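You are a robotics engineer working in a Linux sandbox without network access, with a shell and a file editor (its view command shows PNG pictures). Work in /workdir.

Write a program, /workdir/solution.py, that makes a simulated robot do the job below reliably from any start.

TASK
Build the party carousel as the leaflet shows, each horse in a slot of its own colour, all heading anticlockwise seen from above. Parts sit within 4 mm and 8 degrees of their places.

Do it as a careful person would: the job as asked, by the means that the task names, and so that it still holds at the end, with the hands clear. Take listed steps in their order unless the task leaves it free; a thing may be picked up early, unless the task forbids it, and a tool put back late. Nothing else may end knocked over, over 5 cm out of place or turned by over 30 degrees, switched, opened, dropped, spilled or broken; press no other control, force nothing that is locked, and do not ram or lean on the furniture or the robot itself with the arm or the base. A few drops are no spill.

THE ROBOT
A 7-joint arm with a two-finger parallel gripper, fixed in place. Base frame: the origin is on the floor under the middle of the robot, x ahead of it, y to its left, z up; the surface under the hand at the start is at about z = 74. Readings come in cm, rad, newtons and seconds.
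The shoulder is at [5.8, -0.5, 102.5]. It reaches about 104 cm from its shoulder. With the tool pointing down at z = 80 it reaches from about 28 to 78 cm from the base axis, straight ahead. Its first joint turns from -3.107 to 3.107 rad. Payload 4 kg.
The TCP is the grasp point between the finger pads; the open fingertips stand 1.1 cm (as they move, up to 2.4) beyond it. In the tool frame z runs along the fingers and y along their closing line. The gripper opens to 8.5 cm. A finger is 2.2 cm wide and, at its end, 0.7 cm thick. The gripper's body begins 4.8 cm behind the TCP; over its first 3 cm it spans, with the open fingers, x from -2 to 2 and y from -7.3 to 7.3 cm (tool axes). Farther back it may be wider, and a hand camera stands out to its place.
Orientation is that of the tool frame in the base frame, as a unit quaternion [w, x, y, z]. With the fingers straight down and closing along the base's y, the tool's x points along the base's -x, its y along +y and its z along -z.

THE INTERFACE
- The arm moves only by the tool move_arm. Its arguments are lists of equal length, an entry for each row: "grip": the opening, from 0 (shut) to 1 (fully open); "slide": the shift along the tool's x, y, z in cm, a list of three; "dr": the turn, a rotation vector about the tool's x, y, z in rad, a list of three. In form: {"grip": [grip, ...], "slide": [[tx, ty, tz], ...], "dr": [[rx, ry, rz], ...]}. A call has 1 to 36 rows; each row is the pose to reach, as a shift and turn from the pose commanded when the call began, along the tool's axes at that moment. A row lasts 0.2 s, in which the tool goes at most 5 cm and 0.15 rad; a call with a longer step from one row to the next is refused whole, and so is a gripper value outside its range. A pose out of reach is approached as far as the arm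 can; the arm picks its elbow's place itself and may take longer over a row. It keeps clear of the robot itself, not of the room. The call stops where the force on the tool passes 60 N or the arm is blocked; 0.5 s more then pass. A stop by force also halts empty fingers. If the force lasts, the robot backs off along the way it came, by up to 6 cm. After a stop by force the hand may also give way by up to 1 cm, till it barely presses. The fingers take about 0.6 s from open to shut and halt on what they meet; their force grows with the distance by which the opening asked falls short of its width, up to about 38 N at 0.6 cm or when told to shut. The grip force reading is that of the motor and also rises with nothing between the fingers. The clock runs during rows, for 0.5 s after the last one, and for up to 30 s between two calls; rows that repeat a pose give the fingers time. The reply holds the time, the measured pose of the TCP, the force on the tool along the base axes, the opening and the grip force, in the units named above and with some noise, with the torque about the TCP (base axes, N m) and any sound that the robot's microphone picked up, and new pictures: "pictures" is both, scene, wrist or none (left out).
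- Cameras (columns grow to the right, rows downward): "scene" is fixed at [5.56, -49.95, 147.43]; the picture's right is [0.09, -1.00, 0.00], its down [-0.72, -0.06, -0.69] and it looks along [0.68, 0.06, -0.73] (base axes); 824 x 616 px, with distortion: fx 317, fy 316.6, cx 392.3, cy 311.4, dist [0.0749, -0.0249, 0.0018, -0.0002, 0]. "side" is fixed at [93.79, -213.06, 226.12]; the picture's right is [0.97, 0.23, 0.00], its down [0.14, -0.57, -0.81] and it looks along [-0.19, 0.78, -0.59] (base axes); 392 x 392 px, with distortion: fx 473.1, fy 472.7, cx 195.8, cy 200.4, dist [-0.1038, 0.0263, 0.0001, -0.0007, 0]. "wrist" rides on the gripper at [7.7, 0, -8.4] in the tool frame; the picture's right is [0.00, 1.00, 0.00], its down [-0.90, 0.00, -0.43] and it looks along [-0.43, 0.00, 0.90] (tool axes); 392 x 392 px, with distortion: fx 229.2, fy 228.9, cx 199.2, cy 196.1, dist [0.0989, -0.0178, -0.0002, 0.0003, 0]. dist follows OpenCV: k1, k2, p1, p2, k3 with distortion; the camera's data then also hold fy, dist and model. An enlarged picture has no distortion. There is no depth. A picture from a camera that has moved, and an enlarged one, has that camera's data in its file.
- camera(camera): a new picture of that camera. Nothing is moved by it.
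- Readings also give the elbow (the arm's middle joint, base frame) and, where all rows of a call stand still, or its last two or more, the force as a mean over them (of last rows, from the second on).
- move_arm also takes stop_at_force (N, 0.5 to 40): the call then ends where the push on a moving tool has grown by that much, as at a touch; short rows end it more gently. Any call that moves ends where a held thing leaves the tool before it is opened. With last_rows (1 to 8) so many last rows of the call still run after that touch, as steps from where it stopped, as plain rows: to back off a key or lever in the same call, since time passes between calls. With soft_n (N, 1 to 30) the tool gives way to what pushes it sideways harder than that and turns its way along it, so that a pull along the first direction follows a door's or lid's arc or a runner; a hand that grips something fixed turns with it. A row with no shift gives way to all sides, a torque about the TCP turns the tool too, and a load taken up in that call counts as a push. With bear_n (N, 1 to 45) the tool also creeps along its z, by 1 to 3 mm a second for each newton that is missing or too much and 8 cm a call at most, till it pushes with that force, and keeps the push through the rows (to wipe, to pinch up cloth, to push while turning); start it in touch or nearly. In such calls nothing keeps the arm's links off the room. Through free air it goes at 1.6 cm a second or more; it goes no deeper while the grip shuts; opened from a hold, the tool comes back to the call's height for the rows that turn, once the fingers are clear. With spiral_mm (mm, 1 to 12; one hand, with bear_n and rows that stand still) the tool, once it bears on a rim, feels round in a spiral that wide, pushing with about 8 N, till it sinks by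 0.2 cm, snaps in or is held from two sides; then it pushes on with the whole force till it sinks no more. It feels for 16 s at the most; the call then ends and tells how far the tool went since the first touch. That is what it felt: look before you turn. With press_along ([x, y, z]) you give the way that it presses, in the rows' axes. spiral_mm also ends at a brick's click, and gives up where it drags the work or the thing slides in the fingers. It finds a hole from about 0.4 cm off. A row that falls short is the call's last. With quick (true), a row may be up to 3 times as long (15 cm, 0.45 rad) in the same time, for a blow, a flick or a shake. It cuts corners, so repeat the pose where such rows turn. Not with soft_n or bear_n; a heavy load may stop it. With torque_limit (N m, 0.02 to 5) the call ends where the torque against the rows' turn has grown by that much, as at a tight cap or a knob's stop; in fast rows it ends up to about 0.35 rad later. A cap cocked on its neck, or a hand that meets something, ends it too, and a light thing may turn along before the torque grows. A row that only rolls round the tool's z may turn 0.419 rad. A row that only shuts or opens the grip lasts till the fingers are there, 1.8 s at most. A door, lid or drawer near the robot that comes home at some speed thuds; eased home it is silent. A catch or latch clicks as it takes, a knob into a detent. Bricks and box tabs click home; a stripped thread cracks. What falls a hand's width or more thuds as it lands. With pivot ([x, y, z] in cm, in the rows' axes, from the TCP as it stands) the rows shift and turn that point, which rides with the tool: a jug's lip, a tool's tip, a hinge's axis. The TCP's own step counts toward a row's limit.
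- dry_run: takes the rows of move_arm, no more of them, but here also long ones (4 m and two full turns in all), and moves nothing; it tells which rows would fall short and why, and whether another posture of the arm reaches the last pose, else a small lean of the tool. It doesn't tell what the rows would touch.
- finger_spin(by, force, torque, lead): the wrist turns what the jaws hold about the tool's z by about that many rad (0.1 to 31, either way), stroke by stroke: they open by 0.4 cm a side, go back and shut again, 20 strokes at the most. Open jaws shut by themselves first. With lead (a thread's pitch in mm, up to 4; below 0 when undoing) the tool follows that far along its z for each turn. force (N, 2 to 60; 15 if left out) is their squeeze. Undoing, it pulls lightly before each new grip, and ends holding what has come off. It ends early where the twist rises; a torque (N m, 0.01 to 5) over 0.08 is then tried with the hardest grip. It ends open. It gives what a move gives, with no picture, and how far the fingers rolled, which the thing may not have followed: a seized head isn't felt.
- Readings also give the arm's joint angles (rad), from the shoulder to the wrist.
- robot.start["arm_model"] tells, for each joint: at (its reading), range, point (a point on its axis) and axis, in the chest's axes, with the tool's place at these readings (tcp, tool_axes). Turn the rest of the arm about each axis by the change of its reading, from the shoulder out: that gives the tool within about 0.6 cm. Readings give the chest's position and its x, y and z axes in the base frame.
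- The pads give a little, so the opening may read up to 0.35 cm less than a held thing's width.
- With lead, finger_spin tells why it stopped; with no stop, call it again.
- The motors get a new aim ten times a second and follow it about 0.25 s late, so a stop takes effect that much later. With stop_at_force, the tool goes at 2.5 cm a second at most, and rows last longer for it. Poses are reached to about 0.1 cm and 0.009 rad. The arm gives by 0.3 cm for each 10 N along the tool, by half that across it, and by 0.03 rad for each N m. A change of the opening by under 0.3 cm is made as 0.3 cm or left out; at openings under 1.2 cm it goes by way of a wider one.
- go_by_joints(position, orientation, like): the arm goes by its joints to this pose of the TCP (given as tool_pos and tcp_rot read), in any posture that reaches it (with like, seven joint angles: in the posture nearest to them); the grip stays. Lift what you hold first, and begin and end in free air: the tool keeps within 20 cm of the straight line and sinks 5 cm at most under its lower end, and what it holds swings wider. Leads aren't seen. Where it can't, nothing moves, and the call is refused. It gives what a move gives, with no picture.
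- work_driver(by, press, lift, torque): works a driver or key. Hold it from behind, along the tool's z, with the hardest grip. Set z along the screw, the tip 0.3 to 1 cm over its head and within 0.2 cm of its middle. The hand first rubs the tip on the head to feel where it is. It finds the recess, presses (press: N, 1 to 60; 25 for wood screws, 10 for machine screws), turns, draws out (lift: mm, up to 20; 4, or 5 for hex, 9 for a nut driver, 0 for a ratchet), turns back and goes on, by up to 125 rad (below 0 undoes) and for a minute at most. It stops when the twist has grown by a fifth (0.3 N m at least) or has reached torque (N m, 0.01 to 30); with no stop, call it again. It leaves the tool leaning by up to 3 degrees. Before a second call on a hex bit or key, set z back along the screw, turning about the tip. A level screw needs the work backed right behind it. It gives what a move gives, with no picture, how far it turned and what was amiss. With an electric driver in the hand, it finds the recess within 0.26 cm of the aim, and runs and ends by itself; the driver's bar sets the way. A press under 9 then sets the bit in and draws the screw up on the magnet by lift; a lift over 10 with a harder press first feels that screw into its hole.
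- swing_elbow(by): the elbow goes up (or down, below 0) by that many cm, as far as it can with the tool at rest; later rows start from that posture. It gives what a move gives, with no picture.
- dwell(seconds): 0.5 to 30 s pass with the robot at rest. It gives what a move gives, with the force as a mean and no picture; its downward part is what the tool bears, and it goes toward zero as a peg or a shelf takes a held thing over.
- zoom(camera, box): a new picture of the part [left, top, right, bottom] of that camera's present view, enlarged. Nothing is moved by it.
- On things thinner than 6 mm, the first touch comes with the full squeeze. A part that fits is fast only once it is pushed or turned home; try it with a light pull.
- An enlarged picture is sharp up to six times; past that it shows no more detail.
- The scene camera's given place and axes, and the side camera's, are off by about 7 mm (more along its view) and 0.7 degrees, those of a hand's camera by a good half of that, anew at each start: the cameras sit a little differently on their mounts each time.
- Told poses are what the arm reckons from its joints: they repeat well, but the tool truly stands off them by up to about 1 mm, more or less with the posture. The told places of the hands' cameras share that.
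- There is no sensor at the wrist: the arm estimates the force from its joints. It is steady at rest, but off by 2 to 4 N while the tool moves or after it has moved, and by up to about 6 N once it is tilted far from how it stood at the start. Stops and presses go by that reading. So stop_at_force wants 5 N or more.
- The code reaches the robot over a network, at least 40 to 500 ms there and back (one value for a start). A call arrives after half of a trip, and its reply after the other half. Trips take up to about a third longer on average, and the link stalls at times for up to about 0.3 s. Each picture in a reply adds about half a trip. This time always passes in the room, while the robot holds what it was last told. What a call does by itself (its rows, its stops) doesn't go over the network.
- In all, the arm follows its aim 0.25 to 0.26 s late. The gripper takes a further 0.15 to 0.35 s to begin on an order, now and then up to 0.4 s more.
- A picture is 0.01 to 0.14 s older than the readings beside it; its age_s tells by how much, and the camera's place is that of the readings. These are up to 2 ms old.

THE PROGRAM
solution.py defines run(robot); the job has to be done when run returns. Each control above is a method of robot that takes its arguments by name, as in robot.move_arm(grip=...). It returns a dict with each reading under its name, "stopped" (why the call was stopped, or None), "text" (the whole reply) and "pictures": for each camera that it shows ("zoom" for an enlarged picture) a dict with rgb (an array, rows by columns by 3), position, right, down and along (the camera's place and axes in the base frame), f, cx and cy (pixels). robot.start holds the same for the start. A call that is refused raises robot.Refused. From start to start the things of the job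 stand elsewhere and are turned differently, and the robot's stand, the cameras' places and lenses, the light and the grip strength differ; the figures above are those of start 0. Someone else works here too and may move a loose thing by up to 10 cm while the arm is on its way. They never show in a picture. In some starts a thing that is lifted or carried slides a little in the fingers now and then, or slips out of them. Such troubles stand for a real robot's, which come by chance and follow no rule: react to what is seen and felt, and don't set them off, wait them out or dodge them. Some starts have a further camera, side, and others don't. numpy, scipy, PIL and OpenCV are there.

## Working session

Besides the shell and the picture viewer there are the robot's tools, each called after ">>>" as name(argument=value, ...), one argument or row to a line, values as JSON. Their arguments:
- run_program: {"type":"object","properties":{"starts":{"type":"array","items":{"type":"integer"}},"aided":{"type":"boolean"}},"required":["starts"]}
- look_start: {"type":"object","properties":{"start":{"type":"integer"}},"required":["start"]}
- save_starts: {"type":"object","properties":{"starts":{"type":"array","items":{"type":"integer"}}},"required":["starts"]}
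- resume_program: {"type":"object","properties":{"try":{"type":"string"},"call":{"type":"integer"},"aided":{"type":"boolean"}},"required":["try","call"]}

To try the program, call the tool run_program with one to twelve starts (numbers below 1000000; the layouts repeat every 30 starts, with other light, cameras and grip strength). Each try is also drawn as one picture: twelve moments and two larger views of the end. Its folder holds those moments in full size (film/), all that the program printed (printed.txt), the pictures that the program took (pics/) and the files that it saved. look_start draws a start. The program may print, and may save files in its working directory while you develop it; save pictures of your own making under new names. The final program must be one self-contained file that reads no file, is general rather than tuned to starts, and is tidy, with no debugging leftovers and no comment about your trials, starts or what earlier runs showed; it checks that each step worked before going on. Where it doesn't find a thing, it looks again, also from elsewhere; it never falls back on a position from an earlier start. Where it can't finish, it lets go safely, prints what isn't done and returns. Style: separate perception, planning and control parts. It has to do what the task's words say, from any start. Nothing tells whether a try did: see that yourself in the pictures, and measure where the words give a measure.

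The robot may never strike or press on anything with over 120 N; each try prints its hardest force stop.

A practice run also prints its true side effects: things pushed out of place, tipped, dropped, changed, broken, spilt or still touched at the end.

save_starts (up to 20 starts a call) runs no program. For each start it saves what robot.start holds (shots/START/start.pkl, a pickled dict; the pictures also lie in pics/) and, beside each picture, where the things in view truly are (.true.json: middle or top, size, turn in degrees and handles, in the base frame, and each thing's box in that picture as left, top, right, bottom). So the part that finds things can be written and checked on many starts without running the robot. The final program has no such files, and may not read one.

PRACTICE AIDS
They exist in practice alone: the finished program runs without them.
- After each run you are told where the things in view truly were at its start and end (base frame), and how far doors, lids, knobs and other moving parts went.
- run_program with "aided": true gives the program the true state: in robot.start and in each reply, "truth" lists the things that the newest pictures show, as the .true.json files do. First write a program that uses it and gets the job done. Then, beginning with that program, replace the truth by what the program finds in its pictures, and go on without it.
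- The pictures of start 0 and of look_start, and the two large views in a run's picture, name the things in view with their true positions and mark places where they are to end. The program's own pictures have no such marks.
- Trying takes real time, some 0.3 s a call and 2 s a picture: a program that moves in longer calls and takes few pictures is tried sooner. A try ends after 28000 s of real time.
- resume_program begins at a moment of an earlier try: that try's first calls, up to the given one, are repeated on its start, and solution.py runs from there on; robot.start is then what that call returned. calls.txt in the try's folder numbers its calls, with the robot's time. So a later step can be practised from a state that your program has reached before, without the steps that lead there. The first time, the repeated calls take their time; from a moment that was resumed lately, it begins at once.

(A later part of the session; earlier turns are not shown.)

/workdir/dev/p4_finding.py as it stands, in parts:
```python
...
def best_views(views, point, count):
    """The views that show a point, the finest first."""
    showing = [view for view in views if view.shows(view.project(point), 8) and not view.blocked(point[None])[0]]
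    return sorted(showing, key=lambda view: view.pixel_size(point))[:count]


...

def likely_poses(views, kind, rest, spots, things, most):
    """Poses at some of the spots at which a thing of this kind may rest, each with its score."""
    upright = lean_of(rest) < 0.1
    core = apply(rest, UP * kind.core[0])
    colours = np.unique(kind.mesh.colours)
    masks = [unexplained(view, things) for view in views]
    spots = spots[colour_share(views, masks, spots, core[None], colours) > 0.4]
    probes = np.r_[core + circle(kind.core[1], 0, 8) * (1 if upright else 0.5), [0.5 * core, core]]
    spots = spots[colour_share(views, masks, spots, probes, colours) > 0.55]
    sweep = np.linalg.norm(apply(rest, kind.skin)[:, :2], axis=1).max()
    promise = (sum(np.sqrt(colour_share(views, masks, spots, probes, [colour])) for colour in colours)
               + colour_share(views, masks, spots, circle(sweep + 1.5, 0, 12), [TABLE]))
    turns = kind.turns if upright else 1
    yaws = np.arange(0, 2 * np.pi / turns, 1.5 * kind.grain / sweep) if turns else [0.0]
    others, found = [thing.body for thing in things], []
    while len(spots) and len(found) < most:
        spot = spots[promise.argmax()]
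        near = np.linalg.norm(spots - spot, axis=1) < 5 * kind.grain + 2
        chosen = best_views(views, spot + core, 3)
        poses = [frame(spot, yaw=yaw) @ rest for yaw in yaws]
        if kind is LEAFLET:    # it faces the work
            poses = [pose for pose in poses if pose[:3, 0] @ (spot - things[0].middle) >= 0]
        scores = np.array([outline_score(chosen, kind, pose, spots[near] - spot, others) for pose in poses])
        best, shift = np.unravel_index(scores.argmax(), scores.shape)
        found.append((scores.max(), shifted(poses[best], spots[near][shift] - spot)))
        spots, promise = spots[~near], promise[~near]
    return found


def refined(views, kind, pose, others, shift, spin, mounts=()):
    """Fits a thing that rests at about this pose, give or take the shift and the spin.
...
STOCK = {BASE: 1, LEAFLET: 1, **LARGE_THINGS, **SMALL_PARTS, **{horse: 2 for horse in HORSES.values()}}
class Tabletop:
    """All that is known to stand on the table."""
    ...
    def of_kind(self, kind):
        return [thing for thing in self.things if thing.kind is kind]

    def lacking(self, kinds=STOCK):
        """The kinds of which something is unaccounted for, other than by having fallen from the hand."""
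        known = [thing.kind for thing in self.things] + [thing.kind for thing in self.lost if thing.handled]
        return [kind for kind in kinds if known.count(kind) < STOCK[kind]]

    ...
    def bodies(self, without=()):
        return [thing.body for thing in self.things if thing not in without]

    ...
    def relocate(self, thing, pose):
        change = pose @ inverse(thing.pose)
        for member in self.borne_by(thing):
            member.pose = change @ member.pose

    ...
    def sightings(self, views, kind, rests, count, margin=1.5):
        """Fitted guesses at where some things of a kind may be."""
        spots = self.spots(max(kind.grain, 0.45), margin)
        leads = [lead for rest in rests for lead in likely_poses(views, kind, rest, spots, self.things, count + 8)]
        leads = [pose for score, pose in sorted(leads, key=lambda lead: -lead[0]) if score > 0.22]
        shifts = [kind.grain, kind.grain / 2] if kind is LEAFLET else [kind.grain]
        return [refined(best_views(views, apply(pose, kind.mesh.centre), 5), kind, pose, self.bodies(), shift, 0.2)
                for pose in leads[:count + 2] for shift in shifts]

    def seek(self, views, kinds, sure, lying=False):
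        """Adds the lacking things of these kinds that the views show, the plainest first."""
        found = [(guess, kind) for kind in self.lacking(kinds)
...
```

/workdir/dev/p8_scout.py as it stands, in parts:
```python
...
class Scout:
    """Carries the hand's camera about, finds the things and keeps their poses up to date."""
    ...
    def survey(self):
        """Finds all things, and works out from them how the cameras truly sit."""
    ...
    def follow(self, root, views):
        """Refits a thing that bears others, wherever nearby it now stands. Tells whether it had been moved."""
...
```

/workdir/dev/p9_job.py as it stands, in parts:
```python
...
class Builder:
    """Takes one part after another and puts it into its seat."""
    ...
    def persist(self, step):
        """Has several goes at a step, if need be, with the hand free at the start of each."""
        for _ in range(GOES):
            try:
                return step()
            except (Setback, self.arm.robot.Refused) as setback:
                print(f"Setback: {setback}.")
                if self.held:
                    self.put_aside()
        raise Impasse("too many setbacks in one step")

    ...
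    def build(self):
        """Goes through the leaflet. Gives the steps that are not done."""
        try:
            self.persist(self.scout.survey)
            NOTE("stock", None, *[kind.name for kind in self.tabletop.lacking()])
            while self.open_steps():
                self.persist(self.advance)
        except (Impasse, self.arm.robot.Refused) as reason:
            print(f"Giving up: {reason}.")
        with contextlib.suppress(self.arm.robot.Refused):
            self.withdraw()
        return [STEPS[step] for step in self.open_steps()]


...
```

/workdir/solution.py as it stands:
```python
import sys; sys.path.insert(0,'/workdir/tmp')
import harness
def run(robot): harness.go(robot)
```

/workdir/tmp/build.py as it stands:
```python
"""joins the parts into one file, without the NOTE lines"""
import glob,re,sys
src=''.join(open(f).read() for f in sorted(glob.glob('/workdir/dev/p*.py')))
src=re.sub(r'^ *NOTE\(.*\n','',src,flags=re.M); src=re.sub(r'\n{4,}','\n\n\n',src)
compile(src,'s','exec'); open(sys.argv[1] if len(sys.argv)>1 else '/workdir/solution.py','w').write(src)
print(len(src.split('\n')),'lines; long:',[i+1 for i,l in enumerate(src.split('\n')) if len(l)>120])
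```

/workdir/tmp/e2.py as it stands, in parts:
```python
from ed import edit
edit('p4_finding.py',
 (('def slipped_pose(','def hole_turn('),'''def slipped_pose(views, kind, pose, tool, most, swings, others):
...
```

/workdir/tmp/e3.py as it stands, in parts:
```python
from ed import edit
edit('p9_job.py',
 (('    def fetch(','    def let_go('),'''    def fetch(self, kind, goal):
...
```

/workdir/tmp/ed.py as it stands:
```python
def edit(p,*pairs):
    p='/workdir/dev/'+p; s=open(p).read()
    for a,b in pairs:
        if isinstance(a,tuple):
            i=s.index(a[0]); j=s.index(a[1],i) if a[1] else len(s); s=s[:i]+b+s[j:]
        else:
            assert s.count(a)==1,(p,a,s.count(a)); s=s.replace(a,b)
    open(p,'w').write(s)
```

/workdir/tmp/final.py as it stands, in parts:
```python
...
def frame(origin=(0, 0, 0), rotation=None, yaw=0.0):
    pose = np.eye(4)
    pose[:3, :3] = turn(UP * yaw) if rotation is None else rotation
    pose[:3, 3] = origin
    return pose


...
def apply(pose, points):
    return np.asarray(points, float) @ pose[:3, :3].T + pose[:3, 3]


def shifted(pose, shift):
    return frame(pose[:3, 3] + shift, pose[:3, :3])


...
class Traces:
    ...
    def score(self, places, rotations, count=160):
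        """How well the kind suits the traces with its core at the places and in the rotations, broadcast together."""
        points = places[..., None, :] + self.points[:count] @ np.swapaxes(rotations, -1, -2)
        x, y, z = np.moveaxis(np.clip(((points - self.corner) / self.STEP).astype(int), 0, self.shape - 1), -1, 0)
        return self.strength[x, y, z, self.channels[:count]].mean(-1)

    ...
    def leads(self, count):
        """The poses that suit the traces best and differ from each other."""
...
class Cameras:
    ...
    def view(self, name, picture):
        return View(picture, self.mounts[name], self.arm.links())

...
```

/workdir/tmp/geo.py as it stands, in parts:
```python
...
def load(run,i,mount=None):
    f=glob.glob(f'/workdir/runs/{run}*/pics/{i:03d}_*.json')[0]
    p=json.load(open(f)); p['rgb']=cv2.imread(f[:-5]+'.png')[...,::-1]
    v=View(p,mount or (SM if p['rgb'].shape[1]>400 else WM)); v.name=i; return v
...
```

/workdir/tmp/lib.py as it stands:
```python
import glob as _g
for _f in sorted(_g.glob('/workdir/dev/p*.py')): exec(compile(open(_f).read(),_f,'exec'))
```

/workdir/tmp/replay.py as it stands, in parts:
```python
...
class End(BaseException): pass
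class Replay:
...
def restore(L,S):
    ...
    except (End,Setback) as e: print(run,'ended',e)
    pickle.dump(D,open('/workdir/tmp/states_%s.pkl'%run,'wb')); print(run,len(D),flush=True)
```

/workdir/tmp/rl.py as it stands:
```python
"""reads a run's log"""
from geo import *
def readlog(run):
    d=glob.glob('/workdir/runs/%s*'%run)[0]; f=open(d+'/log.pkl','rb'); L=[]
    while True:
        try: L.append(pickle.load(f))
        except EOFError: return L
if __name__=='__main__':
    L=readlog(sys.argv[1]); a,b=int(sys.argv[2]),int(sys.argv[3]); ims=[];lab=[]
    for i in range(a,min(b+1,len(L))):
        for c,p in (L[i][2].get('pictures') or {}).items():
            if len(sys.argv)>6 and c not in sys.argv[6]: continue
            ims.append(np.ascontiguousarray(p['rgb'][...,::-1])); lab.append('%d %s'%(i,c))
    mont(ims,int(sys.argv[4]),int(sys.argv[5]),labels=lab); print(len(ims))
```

```bash
cd /workdir; cat > tmp/e9.py <<'EOF'
import sys; sys.path.insert(0,'/workdir/tmp')
from ed import edit
edit('p4_finding.py',('''        shifts = [kind.grain, kind.grain / 2] if kind is LEAFLET else [kind.grain]
        return [refined(best_views(views, apply(pose, kind.mesh.centre), 5), kind, pose, self.bodies(), shift, 0.2)
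                for pose in leads[:count + 2] for shift in shifts]
''','''        shifts = [kind.grain, kind.grain / 2] if kind is LEAFLET else [kind.grain]
        spins = np.arange(6) * QUARTER / 6 if kind is DECK else [0]    # its rings are too thin to show in the leads
        starts = [pose @ frame(yaw=spin) for pose in leads[:count + 2] for spin in spins]
        return [refined(best_views(views, apply(pose, kind.mesh.centre), 5), kind, pose, self.bodies(), shift, 0.2)
                for pose in starts for shift in shifts]
'''))
EOF
python3 tmp/e9.py; cat > tmp/sv2.py <<'EOF'
from replay import *
import time
lib.NOTE=lambda *a:0
s0=Tabletop.sightings; best={}
def s(W,views,kind,*a,**k):
    r=s0(W,views,kind,*a,**k); n=STOCK[kind]-len(W.of_kind(kind))
    if kind.name not in best: best[kind.name]=sorted([g.agreement for g in r]+[0]*4)[::-1][n-1 if kind is JAR else 0]
    return r
Tabletop.sightings=s
def search(S,*a,**k): raise End(' '.join(k.name for k in S.tabletop.lacking()))
Scout.search=search
for run in sys.argv[1:]:
    run=run.split('/')[-1]; L=readlog(run); B=Builder(Replay(L)); best.clear(); t=time.process_time()
    try: B.scout.survey()
    except (End,Setback) as e: print(run[4:],' '.join('%s%2.0f'%(k[:3],100*v) for k,v in best.items()),'| lacking:',e,'%.0fs'%(time.process_time()-t),flush=True)
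EOF
export OMP_NUM_THREADS=1; (python3 tmp/sv2.py runs/023* runs/024* runs/025_start12[6-8] > tmp/o1.txt 2>&1 &) ; python3 tmp/sv2.py runs/026* runs/025_start129 runs/025_start13* > tmp/o2.txt 2>&1; sleep 20; cat tmp/o1.txt tmp/o2.txt
```

```text
start110 bas71 dec85 rac83 can83 hol70 lea59 col83 pos82 jar80 fla86 | lacking:  13s
start111 bas56 dec68 rac63 can83 hol77 lea65 col73 pos82 jar60 fla64 | lacking:  14s
start112 bas63 dec86 rac63 can83 hol77 lea80 col82 pos87 jar64 fla83 | lacking:  11s
start113 bas59 dec80 rac65 can83 hol79 lea40 col84 pos83 jar64 fla77 | lacking:  12s
start114 bas64 dec65 rac65 can82 hol80 lea79 col72 pos78 jar64 fla83 | lacking:  12s
start115 bas59 dec72 rac70 can84 hol78 lea65 col75 pos75 jar74 fla63 | lacking:  13s
start120 bas63 dec70 rac60 can78 hol79 lea61 col66 pos90 jar84 fla71 | lacking:  11s
start121 bas66 dec79 rac74 can80 hol76 lea59 col76 pos79 jar80 fla78 | lacking:  11s
start122 bas85 dec85 rac72 can84 hol76 lea61 col82 pos93 jar87 fla83 | lacking:  11s
start123 bas77 dec70 rac65 can84 hol70 lea58 col75 pos67 jar75 fla79 | lacking:  10s
start124 bas65 dec85 rac60 can84 hol76 lea45 col80 pos88 jar70 fla69 | lacking:  13s
start125 bas57 dec74 rac62 can85 hol75 lea58 col77 pos76 jar58 fla76 | lacking:  13s
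start126 bas62 dec75 rac57 can82 hol85 lea70 col79 pos86 jar84 fla75 | lacking:  10s
start127 bas58 dec88 rac59 can86 hol75 lea57 col76 pos81 jar78 fla75 | lacking:  11s
start128 bas84 dec82 rac68 can84 hol73 lea58 col77 pos82 jar78 fla81 | lacking:  9s
start132 bas60 dec83 rac63 can89 hol81 lea60 col81 pos85 jar61 fla80 | lacking:  15s
start133 bas73 dec85 rac62 can87 hol79 lea80 col82 pos82 jar62 fla71 | lacking:  13s
start135 bas67 dec75 rac71 can87 hol78 lea75 col70 pos81 jar57 fla81 | lacking:  12s
start136 bas72 dec73 rac60 can84 hol79 lea82 col71 pos91 jar68 fla34 | lacking:  12s
start137 bas77 dec51 rac60 can75 hol76 lea27 col 0 pos80 jar75 fla38 | lacking: leaflet 26s
start138 bas67 dec81 rac73 can78 hol52 lea68 col75 pos89 jar68 fla34 | lacking:  13s
start139 bas76 dec83 rac76 can85 hol73 lea56 col76 pos82 jar73 fla83 | lacking:  10s
start141 bas65 dec57 rac69 can75 hol79 lea65 col67 pos80 jar58 fla59 | lacking:  14s
start143 bas63 dec74 rac68 can83 hol82 lea54 col80 pos86 jar72 fla76 | lacking:  11s
start145 bas62 dec68 rac68 can85 hol78 lea51 col81 pos85 jar69 fla66 | lacking:  12s
start147 bas44 dec65 rac60 can83 hol78 lea77 col79 pos85 jar65 fla83 | lacking:  12s
start149 bas75 dec77 rac65 can77 hol73 lea59 col82 pos88 jar83 fla76 | lacking:  11s
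start129 bas70 dec88 rac75 can79 hol75 lea62 col81 pos84 jar72 fla72 | lacking:  11s
start130 bas64 dec75 rac74 can77 hol74 lea82 col79 pos86 jar79 fla84 | lacking:  9s
start131 bas 7 dec65 rac68 can75 hol77 lea58 col65 pos86 jar67 fla75 | lacking:  18s
```

```bash
cd /workdir; python3 tmp/build.py; python3 tmp/build.py tmp/final.py; python3 tmp/unused.py; grep -n "NOTE\|open(\|pickle\|truth\|start [0-9]" solution.py; grep -n "#" solution.py | grep -v "# ===" | cut -c1-150; cp solution.py tmp/fallback_027.py
```

```text
2305 lines; long: []
2305 lines; long: []
unused def run 2299
20:# Geometry
183:# Shapes: the parts, the fixtures and the hand
190:# Where the fingers may take a part: its width there, the stretch of its axis, how much less this
191:# hold is liked and, where it has flats, their breadth and the directions of closing.
194:# Two spots by which a fallen part can be shifted: their distance, their middle and the line through them.
197:# Where a part goes on another: its pose there, into how many equal turns a full one divides
198:# (0 where it is round) and how deep it goes in.
319:# The leaflet's steps: a part, what it goes on and where.
371:# Perception: cameras, colours and the fitting of shapes to pictures
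374:# For each colour: its hue, the spread of that hue and the range of its saturation.
379:# How a camera may render cream: as most do, warmer or cooler.
676:# Perception: finding things and keeping track of them
781:        if kind is LEAFLET:    # it faces the work
953:        spins = np.arange(6) * QUARTER / 6 if kind is DECK else [0]    # its rings are too thin to show in the leads
1002:# Perception: parts that have fallen and may rest anywhere, in any attitude
1153:# Planning: what the arm reaches and the ways it takes
1271:# Planning: grasps, places and routes clear of all that is known
1274:BACK_OFF = 7.0    # how far behind a grasp, along the fingers, the hand stops to look
1275:HOVER = 2.5       # how far above the mouth of its seat a part stops to be looked at
1276:ROOMY = 2.5       # a clearance that needs no improving
1277:SPREADS = {1.8: 0.0, 1.1: 0.6, 0.6: 1.5}    # by how much the fingers open beyond a part, and the cost of it
1280:# tool: the tool's pose in the part's frame. opening: that of the fingers as they come and go.
1607:# Control
1732:# The job: looking round
1736:ROLLS = (0.6, 2.2, 3.8, 5.4)    # turns of the hand that show a place from four sides
1990:# The job: taking parts and seating them
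1993:GOES = 12    # attempts at one step
1995:# Where to try a part that meets the rim of its seat: shifts along x and y, and a turn.
1998:# By how much a part may have swung between the pads.
```

>>> run_program(
  starts=[300,301,302,303,304,305,306,307,308,309,310,311],
)

```text
start 300: the program ran to its end; ended at 609 s after 347 calls; force stops 0; side effects: none; picture: runs/027_start300/film.png
truly, at the start (base frame, cm): carousel base middle [44.0, -25.0, 75.8], turned -90.0 degrees; pink horse middle [39.5, 3.4, 79.6], turned -96.0 degrees; blue horse middle [34.2, 13.0, 79.6], turned -96.0 degrees; green horse middle [32.2, -4.9, 79.6], turned -96.0 degrees; pink horse middle [38.5, -5.6, 79.6], turned -96.0 degrees; blue horse middle [40.5, 12.3, 79.6], turned -96.0 degrees; green horse middle [33.2, 4.1, 79.6], turned -96.0 degrees; striped column middle [66.8, -40.6, 81.0], turned -111.0 degrees; carousel deck middle [41.5, -51.7, 74.9], turned -12.0 degrees; favour jar middle [66.6, 9.7, 76.1], turned -79.0 degrees; favour jar middle [50.2, 8.2, 76.1], turned -167.0 degrees; favour jar middle [64.6, -18.3, 76.1], turned -119.0 degrees; favour jar middle [58.1, 10.2, 76.1], turned 172.0 degrees; upper post middle [67.0, -61.5, 77.4], turned -114.0 degrees; striped canopy middle [56.7, -4.8, 76.2], turned 92.0 degrees; carousel flag middle [62.1, -26.5, 77.0], turned 104.0 degrees
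truly, at the end (base frame, cm): carousel base middle [44.0, -25.0, 75.8], turned -90.0 degrees; pink horse middle [44.0, -32.4, 80.4], turned 0.0 degrees; blue horse middle [37.6, -21.2, 80.4], turned -120.0 degrees; green horse middle [37.6, -28.7, 80.4], turned -59.0 degrees; pink horse middle [44.0, -17.6, 80.4], turned 180.0 degrees; blue horse middle [50.4, -28.7, 80.4], turned 60.0 degrees; green horse middle [50.4, -21.3, 80.4], turned 120.0 degrees; striped column middle [44.0, -25.0, 82.8], turned -90.0 degrees; carousel deck middle [44.0, -25.0, 86.8], turned 0.0 degrees; favour jar middle [48.5, -20.5, 88.4], turned -108.0 degrees; favour jar middle [39.5, -20.4, 88.4], turned 147.0 degrees; favour jar middle [39.4, -29.4, 88.4], turned -145.0 degrees; favour jar middle [48.5, -29.6, 88.4], turned 126.0 degrees; upper post middle [44.1, -24.9, 91.2], turned 0.0 degrees; striped canopy middle [44.1, -24.9, 94.2], turned 45.0 degrees; carousel flag middle [44.1, -24.1, 98.2], turned 89.0 degrees
The carousel is built.

start 301: the program ran to its end; ended at 935 s after 512 calls; force stops 0; side effects: none; picture: runs/027_start301/film.png
truly, at the start (base frame, cm): carousel base middle [44.5, 10.3, 75.8], turned -91.0 degrees; pink horse middle [41.6, 39.9, 79.6], turned -92.0 degrees; blue horse middle [35.6, 49.1, 79.6], turned -92.0 degrees; green horse middle [34.9, 31.1, 79.6], turned -92.0 degrees; pink horse middle [41.3, 30.9, 79.6], turned -92.0 degrees; blue horse middle [41.9, 48.9, 79.6], turned -92.0 degrees; green horse middle [35.2, 40.1, 79.6], turned -92.0 degrees; striped column middle [64.7, -4.5, 81.0], turned 63.0 degrees; carousel deck middle [41.1, -13.8, 74.9], turned -90.0 degrees; favour jar middle [63.8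, 46.9, 76.1], turned -129.0 degrees; favour jar middle [51.5, 52.5, 76.1], turned 180.0 degrees; favour jar middle [68.5, 55.2, 76.1], turned -52.0 degrees; favour jar middle [53.3, 45.9, 76.1], turned 127.0 degrees; upper post middle [65.8, -29.5, 77.4], turned 146.0 degrees; striped canopy middle [60.6, 31.0, 76.2], turned -98.0 degrees; carousel flag middle [63.6, -19.8, 77.0], turned 112.0 degrees
truly, at the end (base frame, cm): carousel base middle [44.5, 10.3, 75.8], turned -91.0 degrees; carousel deck middle [44.6, 10.2, 86.8], turned -91.0 degrees; favour jar middle [49.1, 14.6, 88.4], turned 94.0 degrees; striped canopy middle [44.5, 10.2, 94.2], turned -91.0 degrees; carousel flag middle [44.0, 9.5, 98.2], turned -127.0 degrees; horse holder middle [38.4, 40.0, 75.2], turned -92.0 degrees
Setback: the pink horse slipped out of the fingers.
Setback: the pink horse first had to be put where it can be taken.
Setback: the pink horse first had to be put where it can be taken.
Setback: the fingers did not close properly on the jar.
Setback: the flag slipped out of the fingers.
The carousel is built.

start 302: the program ran to its end; ended at 712 s after 369 calls; force stops 0; side effects: none; picture: runs/027_start302/film.png
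truly, at the start (base frame, cm): carousel base middle [44.0, 10.0, 75.8], turned -90.0 degrees; pink horse middle [39.5, 36.7, 79.6], turned -90.0 degrees; blue horse middle [33.2, 45.7, 79.6], turned -90.0 degrees; green horse middle [33.1, 27.7, 79.6], turned -90.0 degrees; pink horse middle [39.5, 27.7, 79.6], turned -90.0 degrees; blue horse middle [39.6, 45.7, 79.6], turned -90.0 degrees; green horse middle [33.1, 36.7, 79.6], turned -90.0 degrees; striped column middle [62.0, 5.6, 81.0], turned -52.0 degrees; carousel deck middle [40.7, -14.4, 74.9], turned -89.0 degrees; favour jar middle [47.5, 48.8, 76.1], turned -21.0 degrees; favour jar middle [64.4, 33.7, 76.1], turned -76.0 degrees; favour jar middle [42.5, 57.8, 76.1], turned 110.0 degrees; favour jar middle [61.7, 46.1, 76.1], turned -168.0 degrees; upper post middle [58.4, -32.4, 77.4], turned 121.0 degrees; striped canopy middle [53.9, 30.4, 76.2], turned -91.0 degrees; carousel flag middle [73.2, -5.7, 77.0], turned 75.0 degrees
truly, at the end (base frame, cm): carousel base middle [44.0, 10.0, 75.8], turned -90.0 degrees; pink horse middle [44.0, 2.6, 80.4], turned 0.0 degrees; blue horse middle [37.6, 13.7, 80.4], turned -120.0 degrees; green horse middle [37.6, 6.3, 80.4], turned -60.0 degrees; pink horse middle [44.0, 17.4, 80.4], turned 180.0 degrees; blue horse middle [50.4, 6.3, 80.4], turned 60.0 degrees; striped column middle [44.0, 10.0, 82.8], turned 0.0 degrees; carousel deck middle [44.0, 10.0, 86.8], turned -90.0 degrees; favour jar middle [48.4, 14.5, 88.4], turned -51.0 degrees; favour jar middle [39.4, 5.4, 88.4], turned -88.0 degrees; favour jar middle [39.4, 14.5, 88.4], turned 97.0 degrees; favour jar middle [48.6, 5.5, 88.4], turned 160.0 degrees; upper post middle [43.9, 10.0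, 91.2], turned -180.0 degrees; striped canopy middle [43.9, 10.0, 94.2], turned -90.0 degrees; carousel flag middle [43.9, 10.9, 98.2], turned 90.0 degrees; column holder middle [57.5, -9.0, 75.1], turned -90.0 degrees
The carousel is built.

start 303: the program ran to its end; ended at 746 s after 414 calls; force stops 0; side effects: none; picture: runs/027_start303/film.png
truly, at the start (base frame, cm): carousel base middle [41.5, -15.8, 75.8], turned 90.0 degrees; pink horse middle [39.0, 9.7, 79.6], turned -93.0 degrees; blue horse middle [33.0, 19.1, 79.6], turned -93.0 degrees; green horse middle [32.1, 1.1, 79.6], turned -93.0 degrees; pink horse middle [38.5, 0.8, 79.6], turned -93.0 degrees; blue horse middle [39.4, 18.7, 79.6], turned -93.0 degrees; green horse middle [32.6, 10.1, 79.6], turned -93.0 degrees; striped column middle [63.6, -20.1, 81.0], turned -170.0 degrees; carousel deck middle [47.3, -54.8, 74.9], turned -178.0 degrees; favour jar middle [65.9, 12.5, 76.1], turned 42.0 degrees; favour jar middle [37.6, 28.1, 76.1], turned 122.0 degrees; favour jar middle [58.9, -6.7, 76.1], turned -170.0 degrees; favour jar middle [53.6, 18.6, 76.1], turned -107.0 degrees; upper post middle [74.4, -38.7, 77.4], turned 43.0 degrees; striped canopy middle [54.3, 4.0, 76.2], turned -89.0 degrees; carousel flag middle [66.9, -35.6, 77.0], turned 8.0 degrees
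truly, at the end (base frame, cm): carousel base middle [41.5, -15.8, 75.8], turned 90.0 degrees; pink horse middle [41.5, -23.2, 80.4], turned 0.0 degrees; blue horse middle [35.1, -12.1, 80.4], turned -120.0 degrees; green horse middle [35.2, -19.5, 80.4], turned -60.0 degrees; pink horse middle [41.5, -8.4, 80.4], turned 180.0 degrees; blue horse middle [47.9, -19.4, 80.4], turned 60.0 degrees; green horse middle [47.9, -12.0, 80.4], turned 120.0 degrees; striped column middle [41.5, -15.7, 82.8], turned -180.0 degrees; carousel deck middle [41.5, -15.7, 86.8], turned -90.0 degrees; favour jar middle [46.0, -11.2, 88.4], turned 10.0 degrees; favour jar middle [37.0, -11.3, 88.4], turned 82.0 degrees; favour jar middle [36.9, -20.3, 88.4], turned 160.0 degrees; favour jar middle [46.0, -20.3, 88.4], turned -152.0 degrees; upper post middle [41.5, -15.7, 91.2], turned 90.0 degrees; striped canopy middle [41.5, -15.7, 94.2], turned -135.0 degrees; carousel flag middle [41.5, -14.8, 98.2], turned 90.0 degrees
Setback: the fingers did not close properly on the jar.
Setback: the canopy slipped out of the fingers.
The carousel is built.

start 304: the program ran to its end; ended at 695 s after 360 calls; force stops 0; side effects: none; picture: runs/027_start304/film.png
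truly, at the start (base frame, cm): carousel base middle [48.8, 27.6, 75.8], turned -45.0 degrees; pink horse middle [26.2, 45.5, 79.6], turned -46.0 degrees; blue horse middle [15.4, 47.5, 79.6], turned -46.0 degrees; green horse middle [27.9, 34.5, 79.6], turned -46.0 degrees; pink horse middle [32.5, 39.0, 79.6], turned -46.0 degrees; blue horse middle [20.0, 51.9, 79.6], turned -46.0 degrees; green horse middle [21.6, 41.0, 79.6], turned -46.0 degrees; striped column middle [64.0, 36.3, 81.0], turned -160.0 degrees; carousel deck middle [62.1, 7.7, 74.9], turned -39.0 degrees; favour jar middle [33.2, 61.1, 76.1], turned 165.0 degrees; favour jar middle [26.4, 64.9, 76.1], turned -88.0 degrees; favour jar middle [11.9, 57.9, 76.1], turned -9.0 degrees; favour jar middle [27.6, 55.8, 76.1], turned 132.0 degrees; upper post middle [85.1, 27.3, 77.4], turned -56.0 degrees; striped canopy middle [41.0, 49.4, 76.2], turned -25.0 degrees; carousel flag middle [82.6, 12.2, 77.0], turned -1.0 degrees
truly, at the end (base frame, cm): carousel base middle [48.8, 27.6, 75.8], turned -45.0 degrees; pink horse middle [54.0, 22.4, 80.4], turned 45.0 degrees; blue horse middle [41.6, 25.6, 80.4], turned -75.0 degrees; green horse middle [46.8, 20.5, 80.4], turned -15.0 degrees; pink horse middle [43.6, 32.8, 80.4], turned -136.0 degrees; blue horse middle [55.9, 29.5, 80.4], turned 105.0 degrees; green horse middle [50.7, 34.7, 80.4], turned 165.0 degrees; striped column middle [48.8, 27.6, 82.8], turned -135.0 degrees; carousel deck middle [48.8, 27.6, 86.8], turned 45.0 degrees; favour jar middle [48.8, 21.3, 88.4], turned 117.0 degrees; favour jar middle [48.8, 34.1, 88.4], turned -121.0 degrees; favour jar middle [42.3, 27.7, 88.4], turned -52.0 degrees; favour jar middle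 [55.2, 27.6, 88.4], turned 87.0 degrees; upper post middle [48.9, 27.6, 91.2], turned -135.0 degrees; striped canopy middle [48.8, 27.6, 94.2], turned -44.0 degrees; carousel flag middle [49.5, 27.0, 98.2], turned -44.0 degrees
The carousel is built.

start 305: the program ran to its end; ended at 639 s after 357 calls; force stops 0; side effects: none; picture: runs/027_start305/film.png
truly, at the start (base frame, cm): carousel base middle [58.1, 14.5, 75.8], turned -47.0 degrees; pink horse middle [37.3, 30.6, 79.6], turned -46.0 degrees; blue horse middle [26.4, 32.6, 79.6], turned -46.0 degrees; green horse middle [38.9, 19.6, 79.6], turned -46.0 degrees; pink horse middle [43.5, 24.1, 79.6], turned -46.0 degrees; blue horse middle [31.1, 37.0, 79.6], turned -46.0 degrees; green horse middle [32.7, 26.1, 79.6], turned -46.0 degrees; striped column middle [66.7, 36.3, 81.0], turned 69.0 degrees; carousel deck middle [75.0, -6.3, 74.9], turned -44.0 degrees; favour jar middle [26.2, 59.6, 76.1], turned 5.0 degrees; favour jar middle [37.4, 45.8, 76.1], turned 51.0 degrees; favour jar middle [31.5, 52.3, 76.1], turned 16.0 degrees; favour jar middle [40.9, 56.7, 76.1], turned -37.0 degrees; upper post middle [94.1, 9.3, 77.4], turned -95.0 degrees; striped canopy middle [51.7, 37.7, 76.2], turned -47.0 degrees; carousel flag middle [74.3, 21.9, 77.0], turned -113.0 degrees
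truly, at the end (base frame, cm): carousel base middle [58.1, 14.5, 75.8], turned -47.0 degrees; pink horse middle [53.1, 19.9, 80.4], turned -138.0 degrees; blue horse middle [50.9, 12.9, 80.4], turned -78.0 degrees; green horse middle [60.3, 21.5, 80.4], turned 162.0 degrees; striped column middle [58.1, 14.5, 82.8], turned 42.0 degrees; carousel deck middle [58.1, 14.4, 86.8], turned 42.0 degrees; favour jar middle [51.8, 14.7, 88.4], turned 21.0 degrees; favour jar middle [64.5, 14.1, 88.4], turned -32.0 degrees; favour jar middle [58.4, 20.9, 88.4], turned -69.0 degrees; upper post middle [58.1, 14.4, 91.2], turned -138.0 degrees; striped canopy middle [58.2, 14.4, 94.2], turned -93.0 degrees; carousel flag middle [58.8, 13.8, 98.2], turned -48.0 degrees; column holder middle [82.4, 13.1, 75.1], turned -45.0 degrees; horse holder middle [35.0, 28.4, 75.2], turned -46.0 degrees
The carousel is built.

start 306: the program ran to its end; ended at 633 s after 357 calls; force stops 0; side effects: none; picture: runs/027_start306/film.png
truly, at the start (base frame, cm): carousel base middle [55.0, -23.7, 75.8], turned 177.0 degrees; pink horse middle [37.3, 1.4, 79.6], turned -90.0 degrees; blue horse middle [30.8, 10.4, 79.6], turned -90.0 degrees; green horse middle [30.9, -7.6, 79.6], turned -90.0 degrees; pink horse middle [37.3, -7.6, 79.6], turned -90.0 degrees; blue horse middle [37.2, 10.4, 79.6], turned -90.0 degrees; green horse middle [30.9, 1.4, 79.6], turned -90.0 degrees; striped column middle [57.2, -60.0, 81.0], turned -155.0 degrees; carousel deck middle [40.1, -58.8, 74.9], turned 167.0 degrees; favour jar middle [46.7, 20.0, 76.1], turned 173.0 degrees; favour jar middle [33.0, 21.4, 76.1], turned -48.0 degrees; favour jar middle [45.2, 13.3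, 76.1], turned 62.0 degrees; favour jar middle [58.8, 15.6, 76.1], turned -163.0 degrees; upper post middle [33.9, -41.3, 77.4], turned 176.0 degrees; striped canopy middle [54.9, -3.3, 76.2], turned -98.0 degrees; carousel flag middle [33.9, -27.7, 77.0], turned -69.0 degrees
truly, at the end (base frame, cm): carousel base middle [55.0, -23.7, 75.8], turned 177.0 degrees; pink horse middle [47.6, -23.3, 80.4], turned -93.0 degrees; blue horse middle [51.0, -29.9, 80.4], turned -33.0 degrees; green horse middle [51.7, -17.1, 80.4], turned -153.0 degrees; pink horse middle [62.4, -24.1, 80.4], turned 87.0 degrees; blue horse middle [59.1, -17.5, 80.4], turned 147.0 degrees; green horse middle [58.4, -30.3, 80.4], turned 27.0 degrees; striped column middle [55.0, -23.7, 82.8], turned -93.0 degrees; carousel deck middle [55.0, -23.7, 86.8], turned 177.0 degrees; favour jar middle [50.2, -28.1, 88.4], turned 110.0 degrees; favour jar middle [50.8, -19.0, 88.4], turned -109.0 degrees; favour jar middle [59.3, -28.6, 88.4], turned 15.0 degrees; favour jar middle [59.6, -19.5, 88.4], turned 164.0 degrees; upper post middle [55.1, -23.8, 91.2], turned -93.0 degrees; striped canopy middle [55.1, -23.8, 94.2], turned -137.0 degrees; carousel flag middle [56.0, -23.9, 98.2], turned -2.0 degrees
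The carousel is built.

start 307: the program ran to its end; ended at 607 s after 369 calls; force stops 0; side effects: none; picture: runs/027_start307/film.png
truly, at the start (base frame, cm): carousel base middle [43.8, 10.9, 75.8], turned -89.0 degrees; pink horse middle [38.2, 36.5, 79.6], turned -89.0 degrees; blue horse middle [31.8, 45.4, 79.6], turned -89.0 degrees; green horse middle [31.9, 27.4, 79.6], turned -89.0 degrees; pink horse middle [38.3, 27.5, 79.6], turned -89.0 degrees; blue horse middle [38.2, 45.5, 79.6], turned -89.0 degrees; green horse middle [31.8, 36.4, 79.6], turned -89.0 degrees; striped column middle [35.1, -4.4, 81.0], turned -107.0 degrees; carousel deck middle [39.7, -25.7, 74.9], turned -105.0 degrees; favour jar middle [50.6, 57.2, 76.1], turned -3.0 degrees; favour jar middle [60.3, 44.4, 76.1], turned 149.0 degrees; favour jar middle [61.9, 18.6, 76.1], turned 7.0 degrees; favour jar middle [39.3, 56.4, 76.1], turned -174.0 degrees; upper post middle [61.4, -34.7, 77.4], turned 50.0 degrees; striped canopy middle [54.9, 32.1, 76.2], turned -83.0 degrees; carousel flag middle [77.8, -15.2, 77.0], turned 36.0 degrees
truly, at the end (base frame, cm): carousel base middle [43.8, 10.9, 75.8], turned -89.0 degrees; pink horse middle [44.0, 3.5, 80.4], turned 1.0 degrees; blue horse middle [37.4, 14.4, 80.4], turned -119.0 degrees; green horse middle [37.5, 7.1, 80.4], turned -59.0 degrees; pink horse middle [43.7, 18.3, 80.4], turned -179.0 degrees; green horse middle [50.2, 14.7, 80.4], turned 120.0 degrees; striped column middle [43.9, 10.9, 82.8], turned -89.0 degrees; carousel deck middle [43.9, 10.9, 86.8], turned -89.0 degrees; favour jar middle [48.3, 15.5, 88.4], turned -32.0 degrees; favour jar middle [39.5, 6.3, 88.4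], turned 118.0 degrees; favour jar middle [39.3, 15.3, 88.4], turned 9.0 degrees; favour jar middle [48.6, 6.5, 88.4], turned 142.0 degrees; upper post middle [43.8, 10.8, 91.2], turned -179.0 degrees; striped canopy middle [43.8, 10.8, 94.2], turned -88.0 degrees; carousel flag middle [43.7, 11.8, 98.2], turned 92.0 degrees; column holder middle [57.5, -9.0, 75.1], turned -90.0 degrees
The carousel is built.

start 308: the program crashed; ended at 424 s after 253 calls; force stops 0; side effects: none; picture: runs/027_start308/film.png
truly, at the start (base frame, cm): carousel base middle [51.7, -3.9, 75.8], turned -177.0 degrees; pink horse middle [48.4, 23.8, 79.6], turned -90.0 degrees; blue horse middle [42.0, 32.8, 79.6], turned -90.0 degrees; green horse middle [42.0, 14.8, 79.6], turned -90.0 degrees; pink horse middle [48.4, 14.8, 79.6], turned -90.0 degrees; blue horse middle [48.4, 32.8, 79.6], turned -90.0 degrees; green horse middle [42.0, 23.8, 79.6], turned -90.0 degrees; striped column middle [71.1, -1.4, 81.0], turned 112.0 degrees; carousel deck middle [50.1, -33.3, 74.9], turned -166.0 degrees; favour jar middle [67.1, 38.0, 76.1], turned 89.0 degrees; favour jar middle [61.4, 31.1, 76.1], turned -130.0 degrees; favour jar middle [74.6, 36.7, 76.1], turned -106.0 degrees; favour jar middle [63.7, 43.7, 76.1], turned 109.0 degrees; upper post middle [76.1, -22.2, 77.4], turned -159.0 degrees; striped canopy middle [66.7, 16.4, 76.2], turned -86.0 degrees; carousel flag middle [82.7, -10.1, 77.0], turned -6.0 degrees
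truly, at the end (base frame, cm): carousel base middle [51.7, -3.9, 75.8], turned -177.0 degrees; pink horse middle [44.3, -4.3, 80.4], turned -87.0 degrees; blue horse middle [55.0, 2.7, 80.4], turned 153.0 degrees; green horse middle [47.7, 2.3, 80.4], turned -147.0 degrees; pink horse middle [59.1, -3.6, 80.4], turned 93.0 degrees; blue horse middle [48.3, -10.5, 80.4], turned -27.0 degrees; green horse middle [55.6, -10.1, 80.4], turned 33.0 degrees; striped column middle [51.7, -3.9, 82.8], turned 93.0 degrees; carousel deck middle [51.7, -3.9, 86.8], turned -177.0 degrees; favour jar middle [47.5, -8.7, 88.4], turned 46.0 degrees; favour jar middle [56.0, 0.9, 88.4], turned -157.0 degrees; favour jar middle [74.6, 36.7, 76.1], turned -106.0 degrees; favour jar middle [63.7, 43.7, 76.1], turned 109.0 degrees; upper post middle [76.1, -22.2, 77.4], turned -159.0 degrees; striped canopy middle [66.7, 16.4, 76.2], turned -86.0 degrees; carousel flag middle [82.7, -10.1, 77.0], turned -6.0 degrees
Traceback (most recent call last):
  File "solution.py", line 2300, in run
    undone = Builder(robot).build()
  File "solution.py", line 2291, in build
    self.persist(self.advance)
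    ~~~~~~~~~~~~^^^^^^^^^^^^^^
  File "solution.py", line 2252, in persist
    return step()
  File "solution.py", line 2276, in advance
    self.fetch(kind, goal)
    ~~~~~~~~~~^^^^^^^^^^^^
  File "solution.py", line 2094, in fetch
    if any(self.pick_up(part, goal) for part in parts):
       ~~~^^^^^^^^^^^^^^^^^^^^^^^^^^^^^^^^^^^^^^^^^^^^
  File "solution.py", line 2094, in <genexpr>
    if any(self.pick_up(part, goal) for part in parts):
           ~~~~~~~~~~~~^^^^^^^^^^^^
  File "solution.py", line 2085, in pick_up
    grasp = self.approach(part, goal)
  File "solution.py", line 2050, in approach
    self.scout.confirm(part)
    ~~~~~~~~~~~~~~~~~~^^^^^^
  File "solution.py", line 1953, in confirm
    self.review(scene, views)
    ~~~~~~~~~~~^^^^^^^^^^^^^^
  File "solution.py", line 1909, in review
    moved |= self.follow(thing, [scene, *views])
             ~~~~~~~~~~~^^^^^^^^^^^^^^^^^^^^^^^^
  File "solution.py", line 1891, in follow
    for _, pose in likely_poses(views, whole.kind, np.eye(4), spots, [], 4):
                   ~~~~~~~~~~~~^^^^^^^^^^^^^^^^^^^^^^^^^^^^^^^^^^^^^^^^^^^^
  File "solution.py", line 782, in likely_poses
    poses = [pose for pose in poses if pose[:3, 0] @ (spot - things[0].middle) >= 0]
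                                                             ~~~~~~^^^
IndexError: list index out of range

start 309: the program ran to its end; ended at 686 s after 356 calls; force stops 0; side effects: none; picture: runs/027_start309/film.png
truly, at the start (base frame, cm): carousel base middle [39.5, -10.9, 75.8], turned 85.0 degrees; pink horse middle [39.0, 18.7, 79.6], turned -93.0 degrees; blue horse middle [33.0, 28.0, 79.6], turned -93.0 degrees; green horse middle [32.2, 10.0, 79.6], turned -93.0 degrees; pink horse middle [38.5, 9.7, 79.6], turned -93.0 degrees; blue horse middle [39.4, 27.7, 79.6], turned -93.0 degrees; green horse middle [32.6, 19.0, 79.6], turned -93.0 degrees; striped column middle [62.7, -17.5, 81.0], turned 57.0 degrees; carousel deck middle [39.9, -35.5, 74.9], turned -83.0 degrees; favour jar middle [55.4, -18.1, 76.1], turned 151.0 degrees; favour jar middle [49.2, 38.0, 76.1], turned 11.0 degrees; favour jar middle [59.8, -7.4, 76.1], turned 54.0 degrees; favour jar middle [52.9, 26.4, 76.1], turned 180.0 degrees; upper post middle [60.3, -39.2, 77.4], turned -166.0 degrees; striped canopy middle [55.7, 13.2, 76.2], turned -107.0 degrees; carousel flag middle [69.1, -26.6, 77.0], turned -110.0 degrees
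truly, at the end (base frame, cm): carousel base middle [39.5, -10.9, 75.8], turned 85.0 degrees; pink horse middle [38.7, -18.3, 80.4], turned -6.0 degrees; blue horse middle [33.5, -6.6, 80.4], turned -126.0 degrees; green horse middle [32.8, -14.0, 80.4], turned -66.0 degrees; pink horse middle [40.2, -3.6, 80.4], turned 174.0 degrees; blue horse middle [45.5, -15.2, 80.4], turned 55.0 degrees; green horse middle [46.2, -7.8, 80.4], turned 114.0 degrees; striped column middle [39.5, -10.9, 82.8], turned 84.0 degrees; carousel deck middle [39.5, -10.9, 86.8], turned -6.0 degrees; favour jar middle [35.5, -6.0, 88.4], turned 162.0 degrees; favour jar middle [44.4, -6.9, 88.4], turned -40.0 degrees; favour jar middle [34.5, -15.0, 88.4], turned 33.0 degrees; favour jar middle [43.5, -16.0, 88.4], turned 128.0 degrees; upper post middle [39.6, -10.9, 91.2], turned -6.0 degrees; striped canopy middle [39.5, -10.9, 94.2], turned -141.0 degrees; carousel flag middle [39.5, -11.8, 98.2], turned -96.0 degrees
The carousel is built.

start 310: the program ran to its end; ended at 624 s after 369 calls; force stops 0; side effects: none; picture: runs/027_start310/film.png
truly, at the start (base frame, cm): carousel base middle [48.6, 22.5, 75.8], turned -56.0 degrees; pink horse middle [26.7, 43.0, 79.6], turned -44.0 degrees; blue horse middle [15.8, 44.7, 79.6], turned -44.0 degrees; green horse middle [28.7, 32.1, 79.6], turned -44.0 degrees; pink horse middle [33.2, 36.7, 79.6], turned -44.0 degrees; blue horse middle [20.3, 49.3, 79.6], turned -44.0 degrees; green horse middle [22.3, 38.4, 79.6], turned -44.0 degrees; striped column middle [59.7, 38.0, 81.0], turned 35.0 degrees; carousel deck middle [66.4, 2.1, 74.9], turned 64.0 degrees; favour jar middle [6.1, 54.9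, 76.1], turned -54.0 degrees; favour jar middle [26.9, 55.8, 76.1], turned -119.0 degrees; favour jar middle [38.5, 63.9, 76.1], turned -82.0 degrees; favour jar middle [30.7, 71.9, 76.1], turned -28.0 degrees; upper post middle [88.4, 23.4, 77.4], turned -49.0 degrees; striped canopy middle [46.5, 53.7, 76.2], turned -63.0 degrees; carousel flag middle [61.5, 47.1, 77.0], turned -43.0 degrees
truly, at the end (base frame, cm): carousel base middle [48.6, 22.5, 75.8], turned -56.0 degrees; pink horse middle [52.8, 16.4, 80.4], turned 34.0 degrees; blue horse middle [41.3, 21.9, 80.4], turned -86.0 degrees; green horse middle [45.4, 15.8, 80.4], turned -26.0 degrees; pink horse middle [44.4, 28.5, 80.4], turned -146.0 degrees; blue horse middle [56.0, 23.1, 80.4], turned 94.0 degrees; green horse middle [51.8, 29.1, 80.4], turned 154.0 degrees; striped column middle [48.6, 22.5, 82.8], turned 34.0 degrees; carousel deck middle [48.6, 22.4, 86.8], turned 123.0 degrees; favour jar middle [42.5, 23.8, 88.4], turned -109.0 degrees; favour jar middle [55.0, 21.1, 88.4], turned -162.0 degrees; favour jar middle [47.4, 16.2, 88.4], turned -123.0 degrees; favour jar middle [49.9, 28.8, 88.4], turned -69.0 degrees; upper post middle [48.6, 22.4, 91.2], turned -146.0 degrees; striped canopy middle [48.6, 22.4, 94.2], turned -101.0 degrees; carousel flag middle [49.1, 21.7, 98.2], turned -57.0 degrees
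The carousel is built.

start 311: the program ran to its end; ended at 659 s after 392 calls; force stops 0; side effects: none; picture: runs/027_start311/film.png
truly, at the start (base frame, cm): carousel base middle [50.6, 15.9, 75.8], turned -46.0 degrees; pink horse middle [31.5, 34.5, 79.6], turned -44.0 degrees; blue horse middle [20.6, 36.1, 79.6], turned -44.0 degrees; green horse middle [33.5, 23.6, 79.6], turned -44.0 degrees; pink horse middle [38.0, 28.2, 79.6], turned -44.0 degrees; blue horse middle [25.0, 40.7, 79.6], turned -44.0 degrees; green horse middle [27.1, 29.9, 79.6], turned -44.0 degrees; striped column middle [90.4, -2.2, 81.0], turned 115.0 degrees; carousel deck middle [65.8, -2.6, 74.9], turned -48.0 degrees; favour jar middle [34.3, 47.1, 76.1], turned -21.0 degrees; favour jar middle [27.8, 50.8, 76.1], turned 64.0 degrees; favour jar middle [15.6, 44.0, 76.1], turned 68.0 degrees; favour jar middle [37.3, 59.6, 76.1], turned -26.0 degrees; upper post middle [89.8, 8.2, 77.4], turned 16.0 degrees; striped canopy middle [45.7, 39.7, 76.2], turned -49.0 degrees; carousel flag middle [86.2, 25.4, 77.0], turned 171.0 degrees
truly, at the end (base frame, cm): carousel base middle [50.6, 15.9, 75.8], turned -46.0 degrees; pink horse middle [45.4, 21.2, 80.4], turned -135.0 degrees; green horse middle [52.6, 23.0, 80.4], turned 164.0 degrees; striped column middle [50.6, 15.9, 82.8], turned -136.0 degrees; carousel deck middle [50.7, 15.9, 86.8], turned -46.0 degrees; favour jar middle [50.6, 9.4, 88.4], turned -66.0 degrees; favour jar middle [44.4, 16.0, 88.4], turned 81.0 degrees; favour jar middle [50.8, 22.2, 88.4], turned 23.0 degrees; favour jar middle [57.2, 15.8, 88.4], turned -71.0 degrees; upper post middle [50.6, 15.8, 91.2],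 turned -46.0 degrees; striped canopy middle [50.7, 15.9, 94.2], turned -91.0 degrees; carousel flag middle [50.0, 16.6, 98.2], turned 134.0 degrees
Setback: the canopy slipped out of the fingers.
The carousel is built.
```

```bash
cd /workdir; cat > tmp/e9.py <<'EOF'
import sys; sys.path.insert(0,'/workdir/tmp')
from ed import edit
edit('p4_finding.py',('''def likely_poses(views, kind, rest, spots, things, most):
    """Poses at some of the spots at which a thing of this kind may rest, each with its score."""''','''def likely_poses(views, kind, rest, spots, things, most, faced=None):
    """Poses at some of the spots at which a thing of this kind may rest, each with its score.

    faced: a point that the thing is known not to turn its back on.
    """'''),
('''        if kind is LEAFLET:    # it faces the work
            poses = [pose for pose in poses if pose[:3, 0] @ (spot - things[0].middle) >= 0]
''','''        poses = [pose for pose in poses if faced is None or pose[:3, 0] @ (spot - faced) >= 0]
'''),
('''        leads = [lead for rest in rests for lead in likely_poses(views, kind, rest, spots, self.things, count + 8)]
''','''        faced = self.of_kind(BASE)[0].middle if kind is LEAFLET else None
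        leads = [lead for rest in rests
                 for lead in likely_poses(views, kind, rest, spots, self.things, count + 8, faced)]
'''))
edit('p9_job.py',('''            except (Setback, self.arm.robot.Refused) as setback:
                print(f"Setback: {setback}.")
''','''            except Impasse:
                raise
            except Exception as setback:
                print(f"{type(setback).__name__}: {setback}.")
'''),('''        except (Impasse, self.arm.robot.Refused) as reason:
''','''        except Exception as reason:
'''))
EOF
python3 tmp/e9.py; cat > tmp/t1.py <<'EOF'
from d1 import *
import time
L=readlog('026_start149'); S=pickle.load(open('/workdir/tmp/flag_026_start149.pkl','rb'))[0]
lib.NOTE=lambda tag,th,*a:print(tag,th.kind.name,'%.2f'%a[0].agreement,a[0].count)
i=max(k for k in range(S['n']) if L[k][0]=='camera' and L[k][1]['camera']=='scene')
for kind in (LEAFLET,BASE):
  for shift in ((6,-5,0),(0,0,0)):
    B=restore(L,S); B.arm.reading=[l[2] for l in L[:i] if 'tool_pos' in l[2]][-1]; v=B.cameras.view('scene',L[i][2]['pictures']['scene'])
    th=B.tabletop.of_kind(kind)[0]; p=th.pose; B.tabletop.relocate(th,shifted(p,shift)); t=time.process_time()
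    print(B.scout.follow(th,[v]),gap(th.pose,p),'%.1fs'%(time.process_time()-t))
EOF
OMP_NUM_THREADS=1 python3 tmp/t1.py; ls runs/027_start308/pics | tail -4
```

```text
follow leaflet 0.66 131
True (np.float64(0.04082667372373926), np.float64(0.0016323509325076116)) 0.9s
follow leaflet 0.66 130
False (np.float64(0.03724093392856252), np.float64(0.0014824598443151217)) 0.0s
follow base 0.61 103
True (np.float64(0.12534719554717658), np.float64(0.005794425632022998)) 3.5s
follow base 0.62 102
False (np.float64(0.11144413551096873), np.float64(0.006531871982418725)) 0.1s
283_wrist.json
283_wrist.png
284_scene.json
284_scene.png
```

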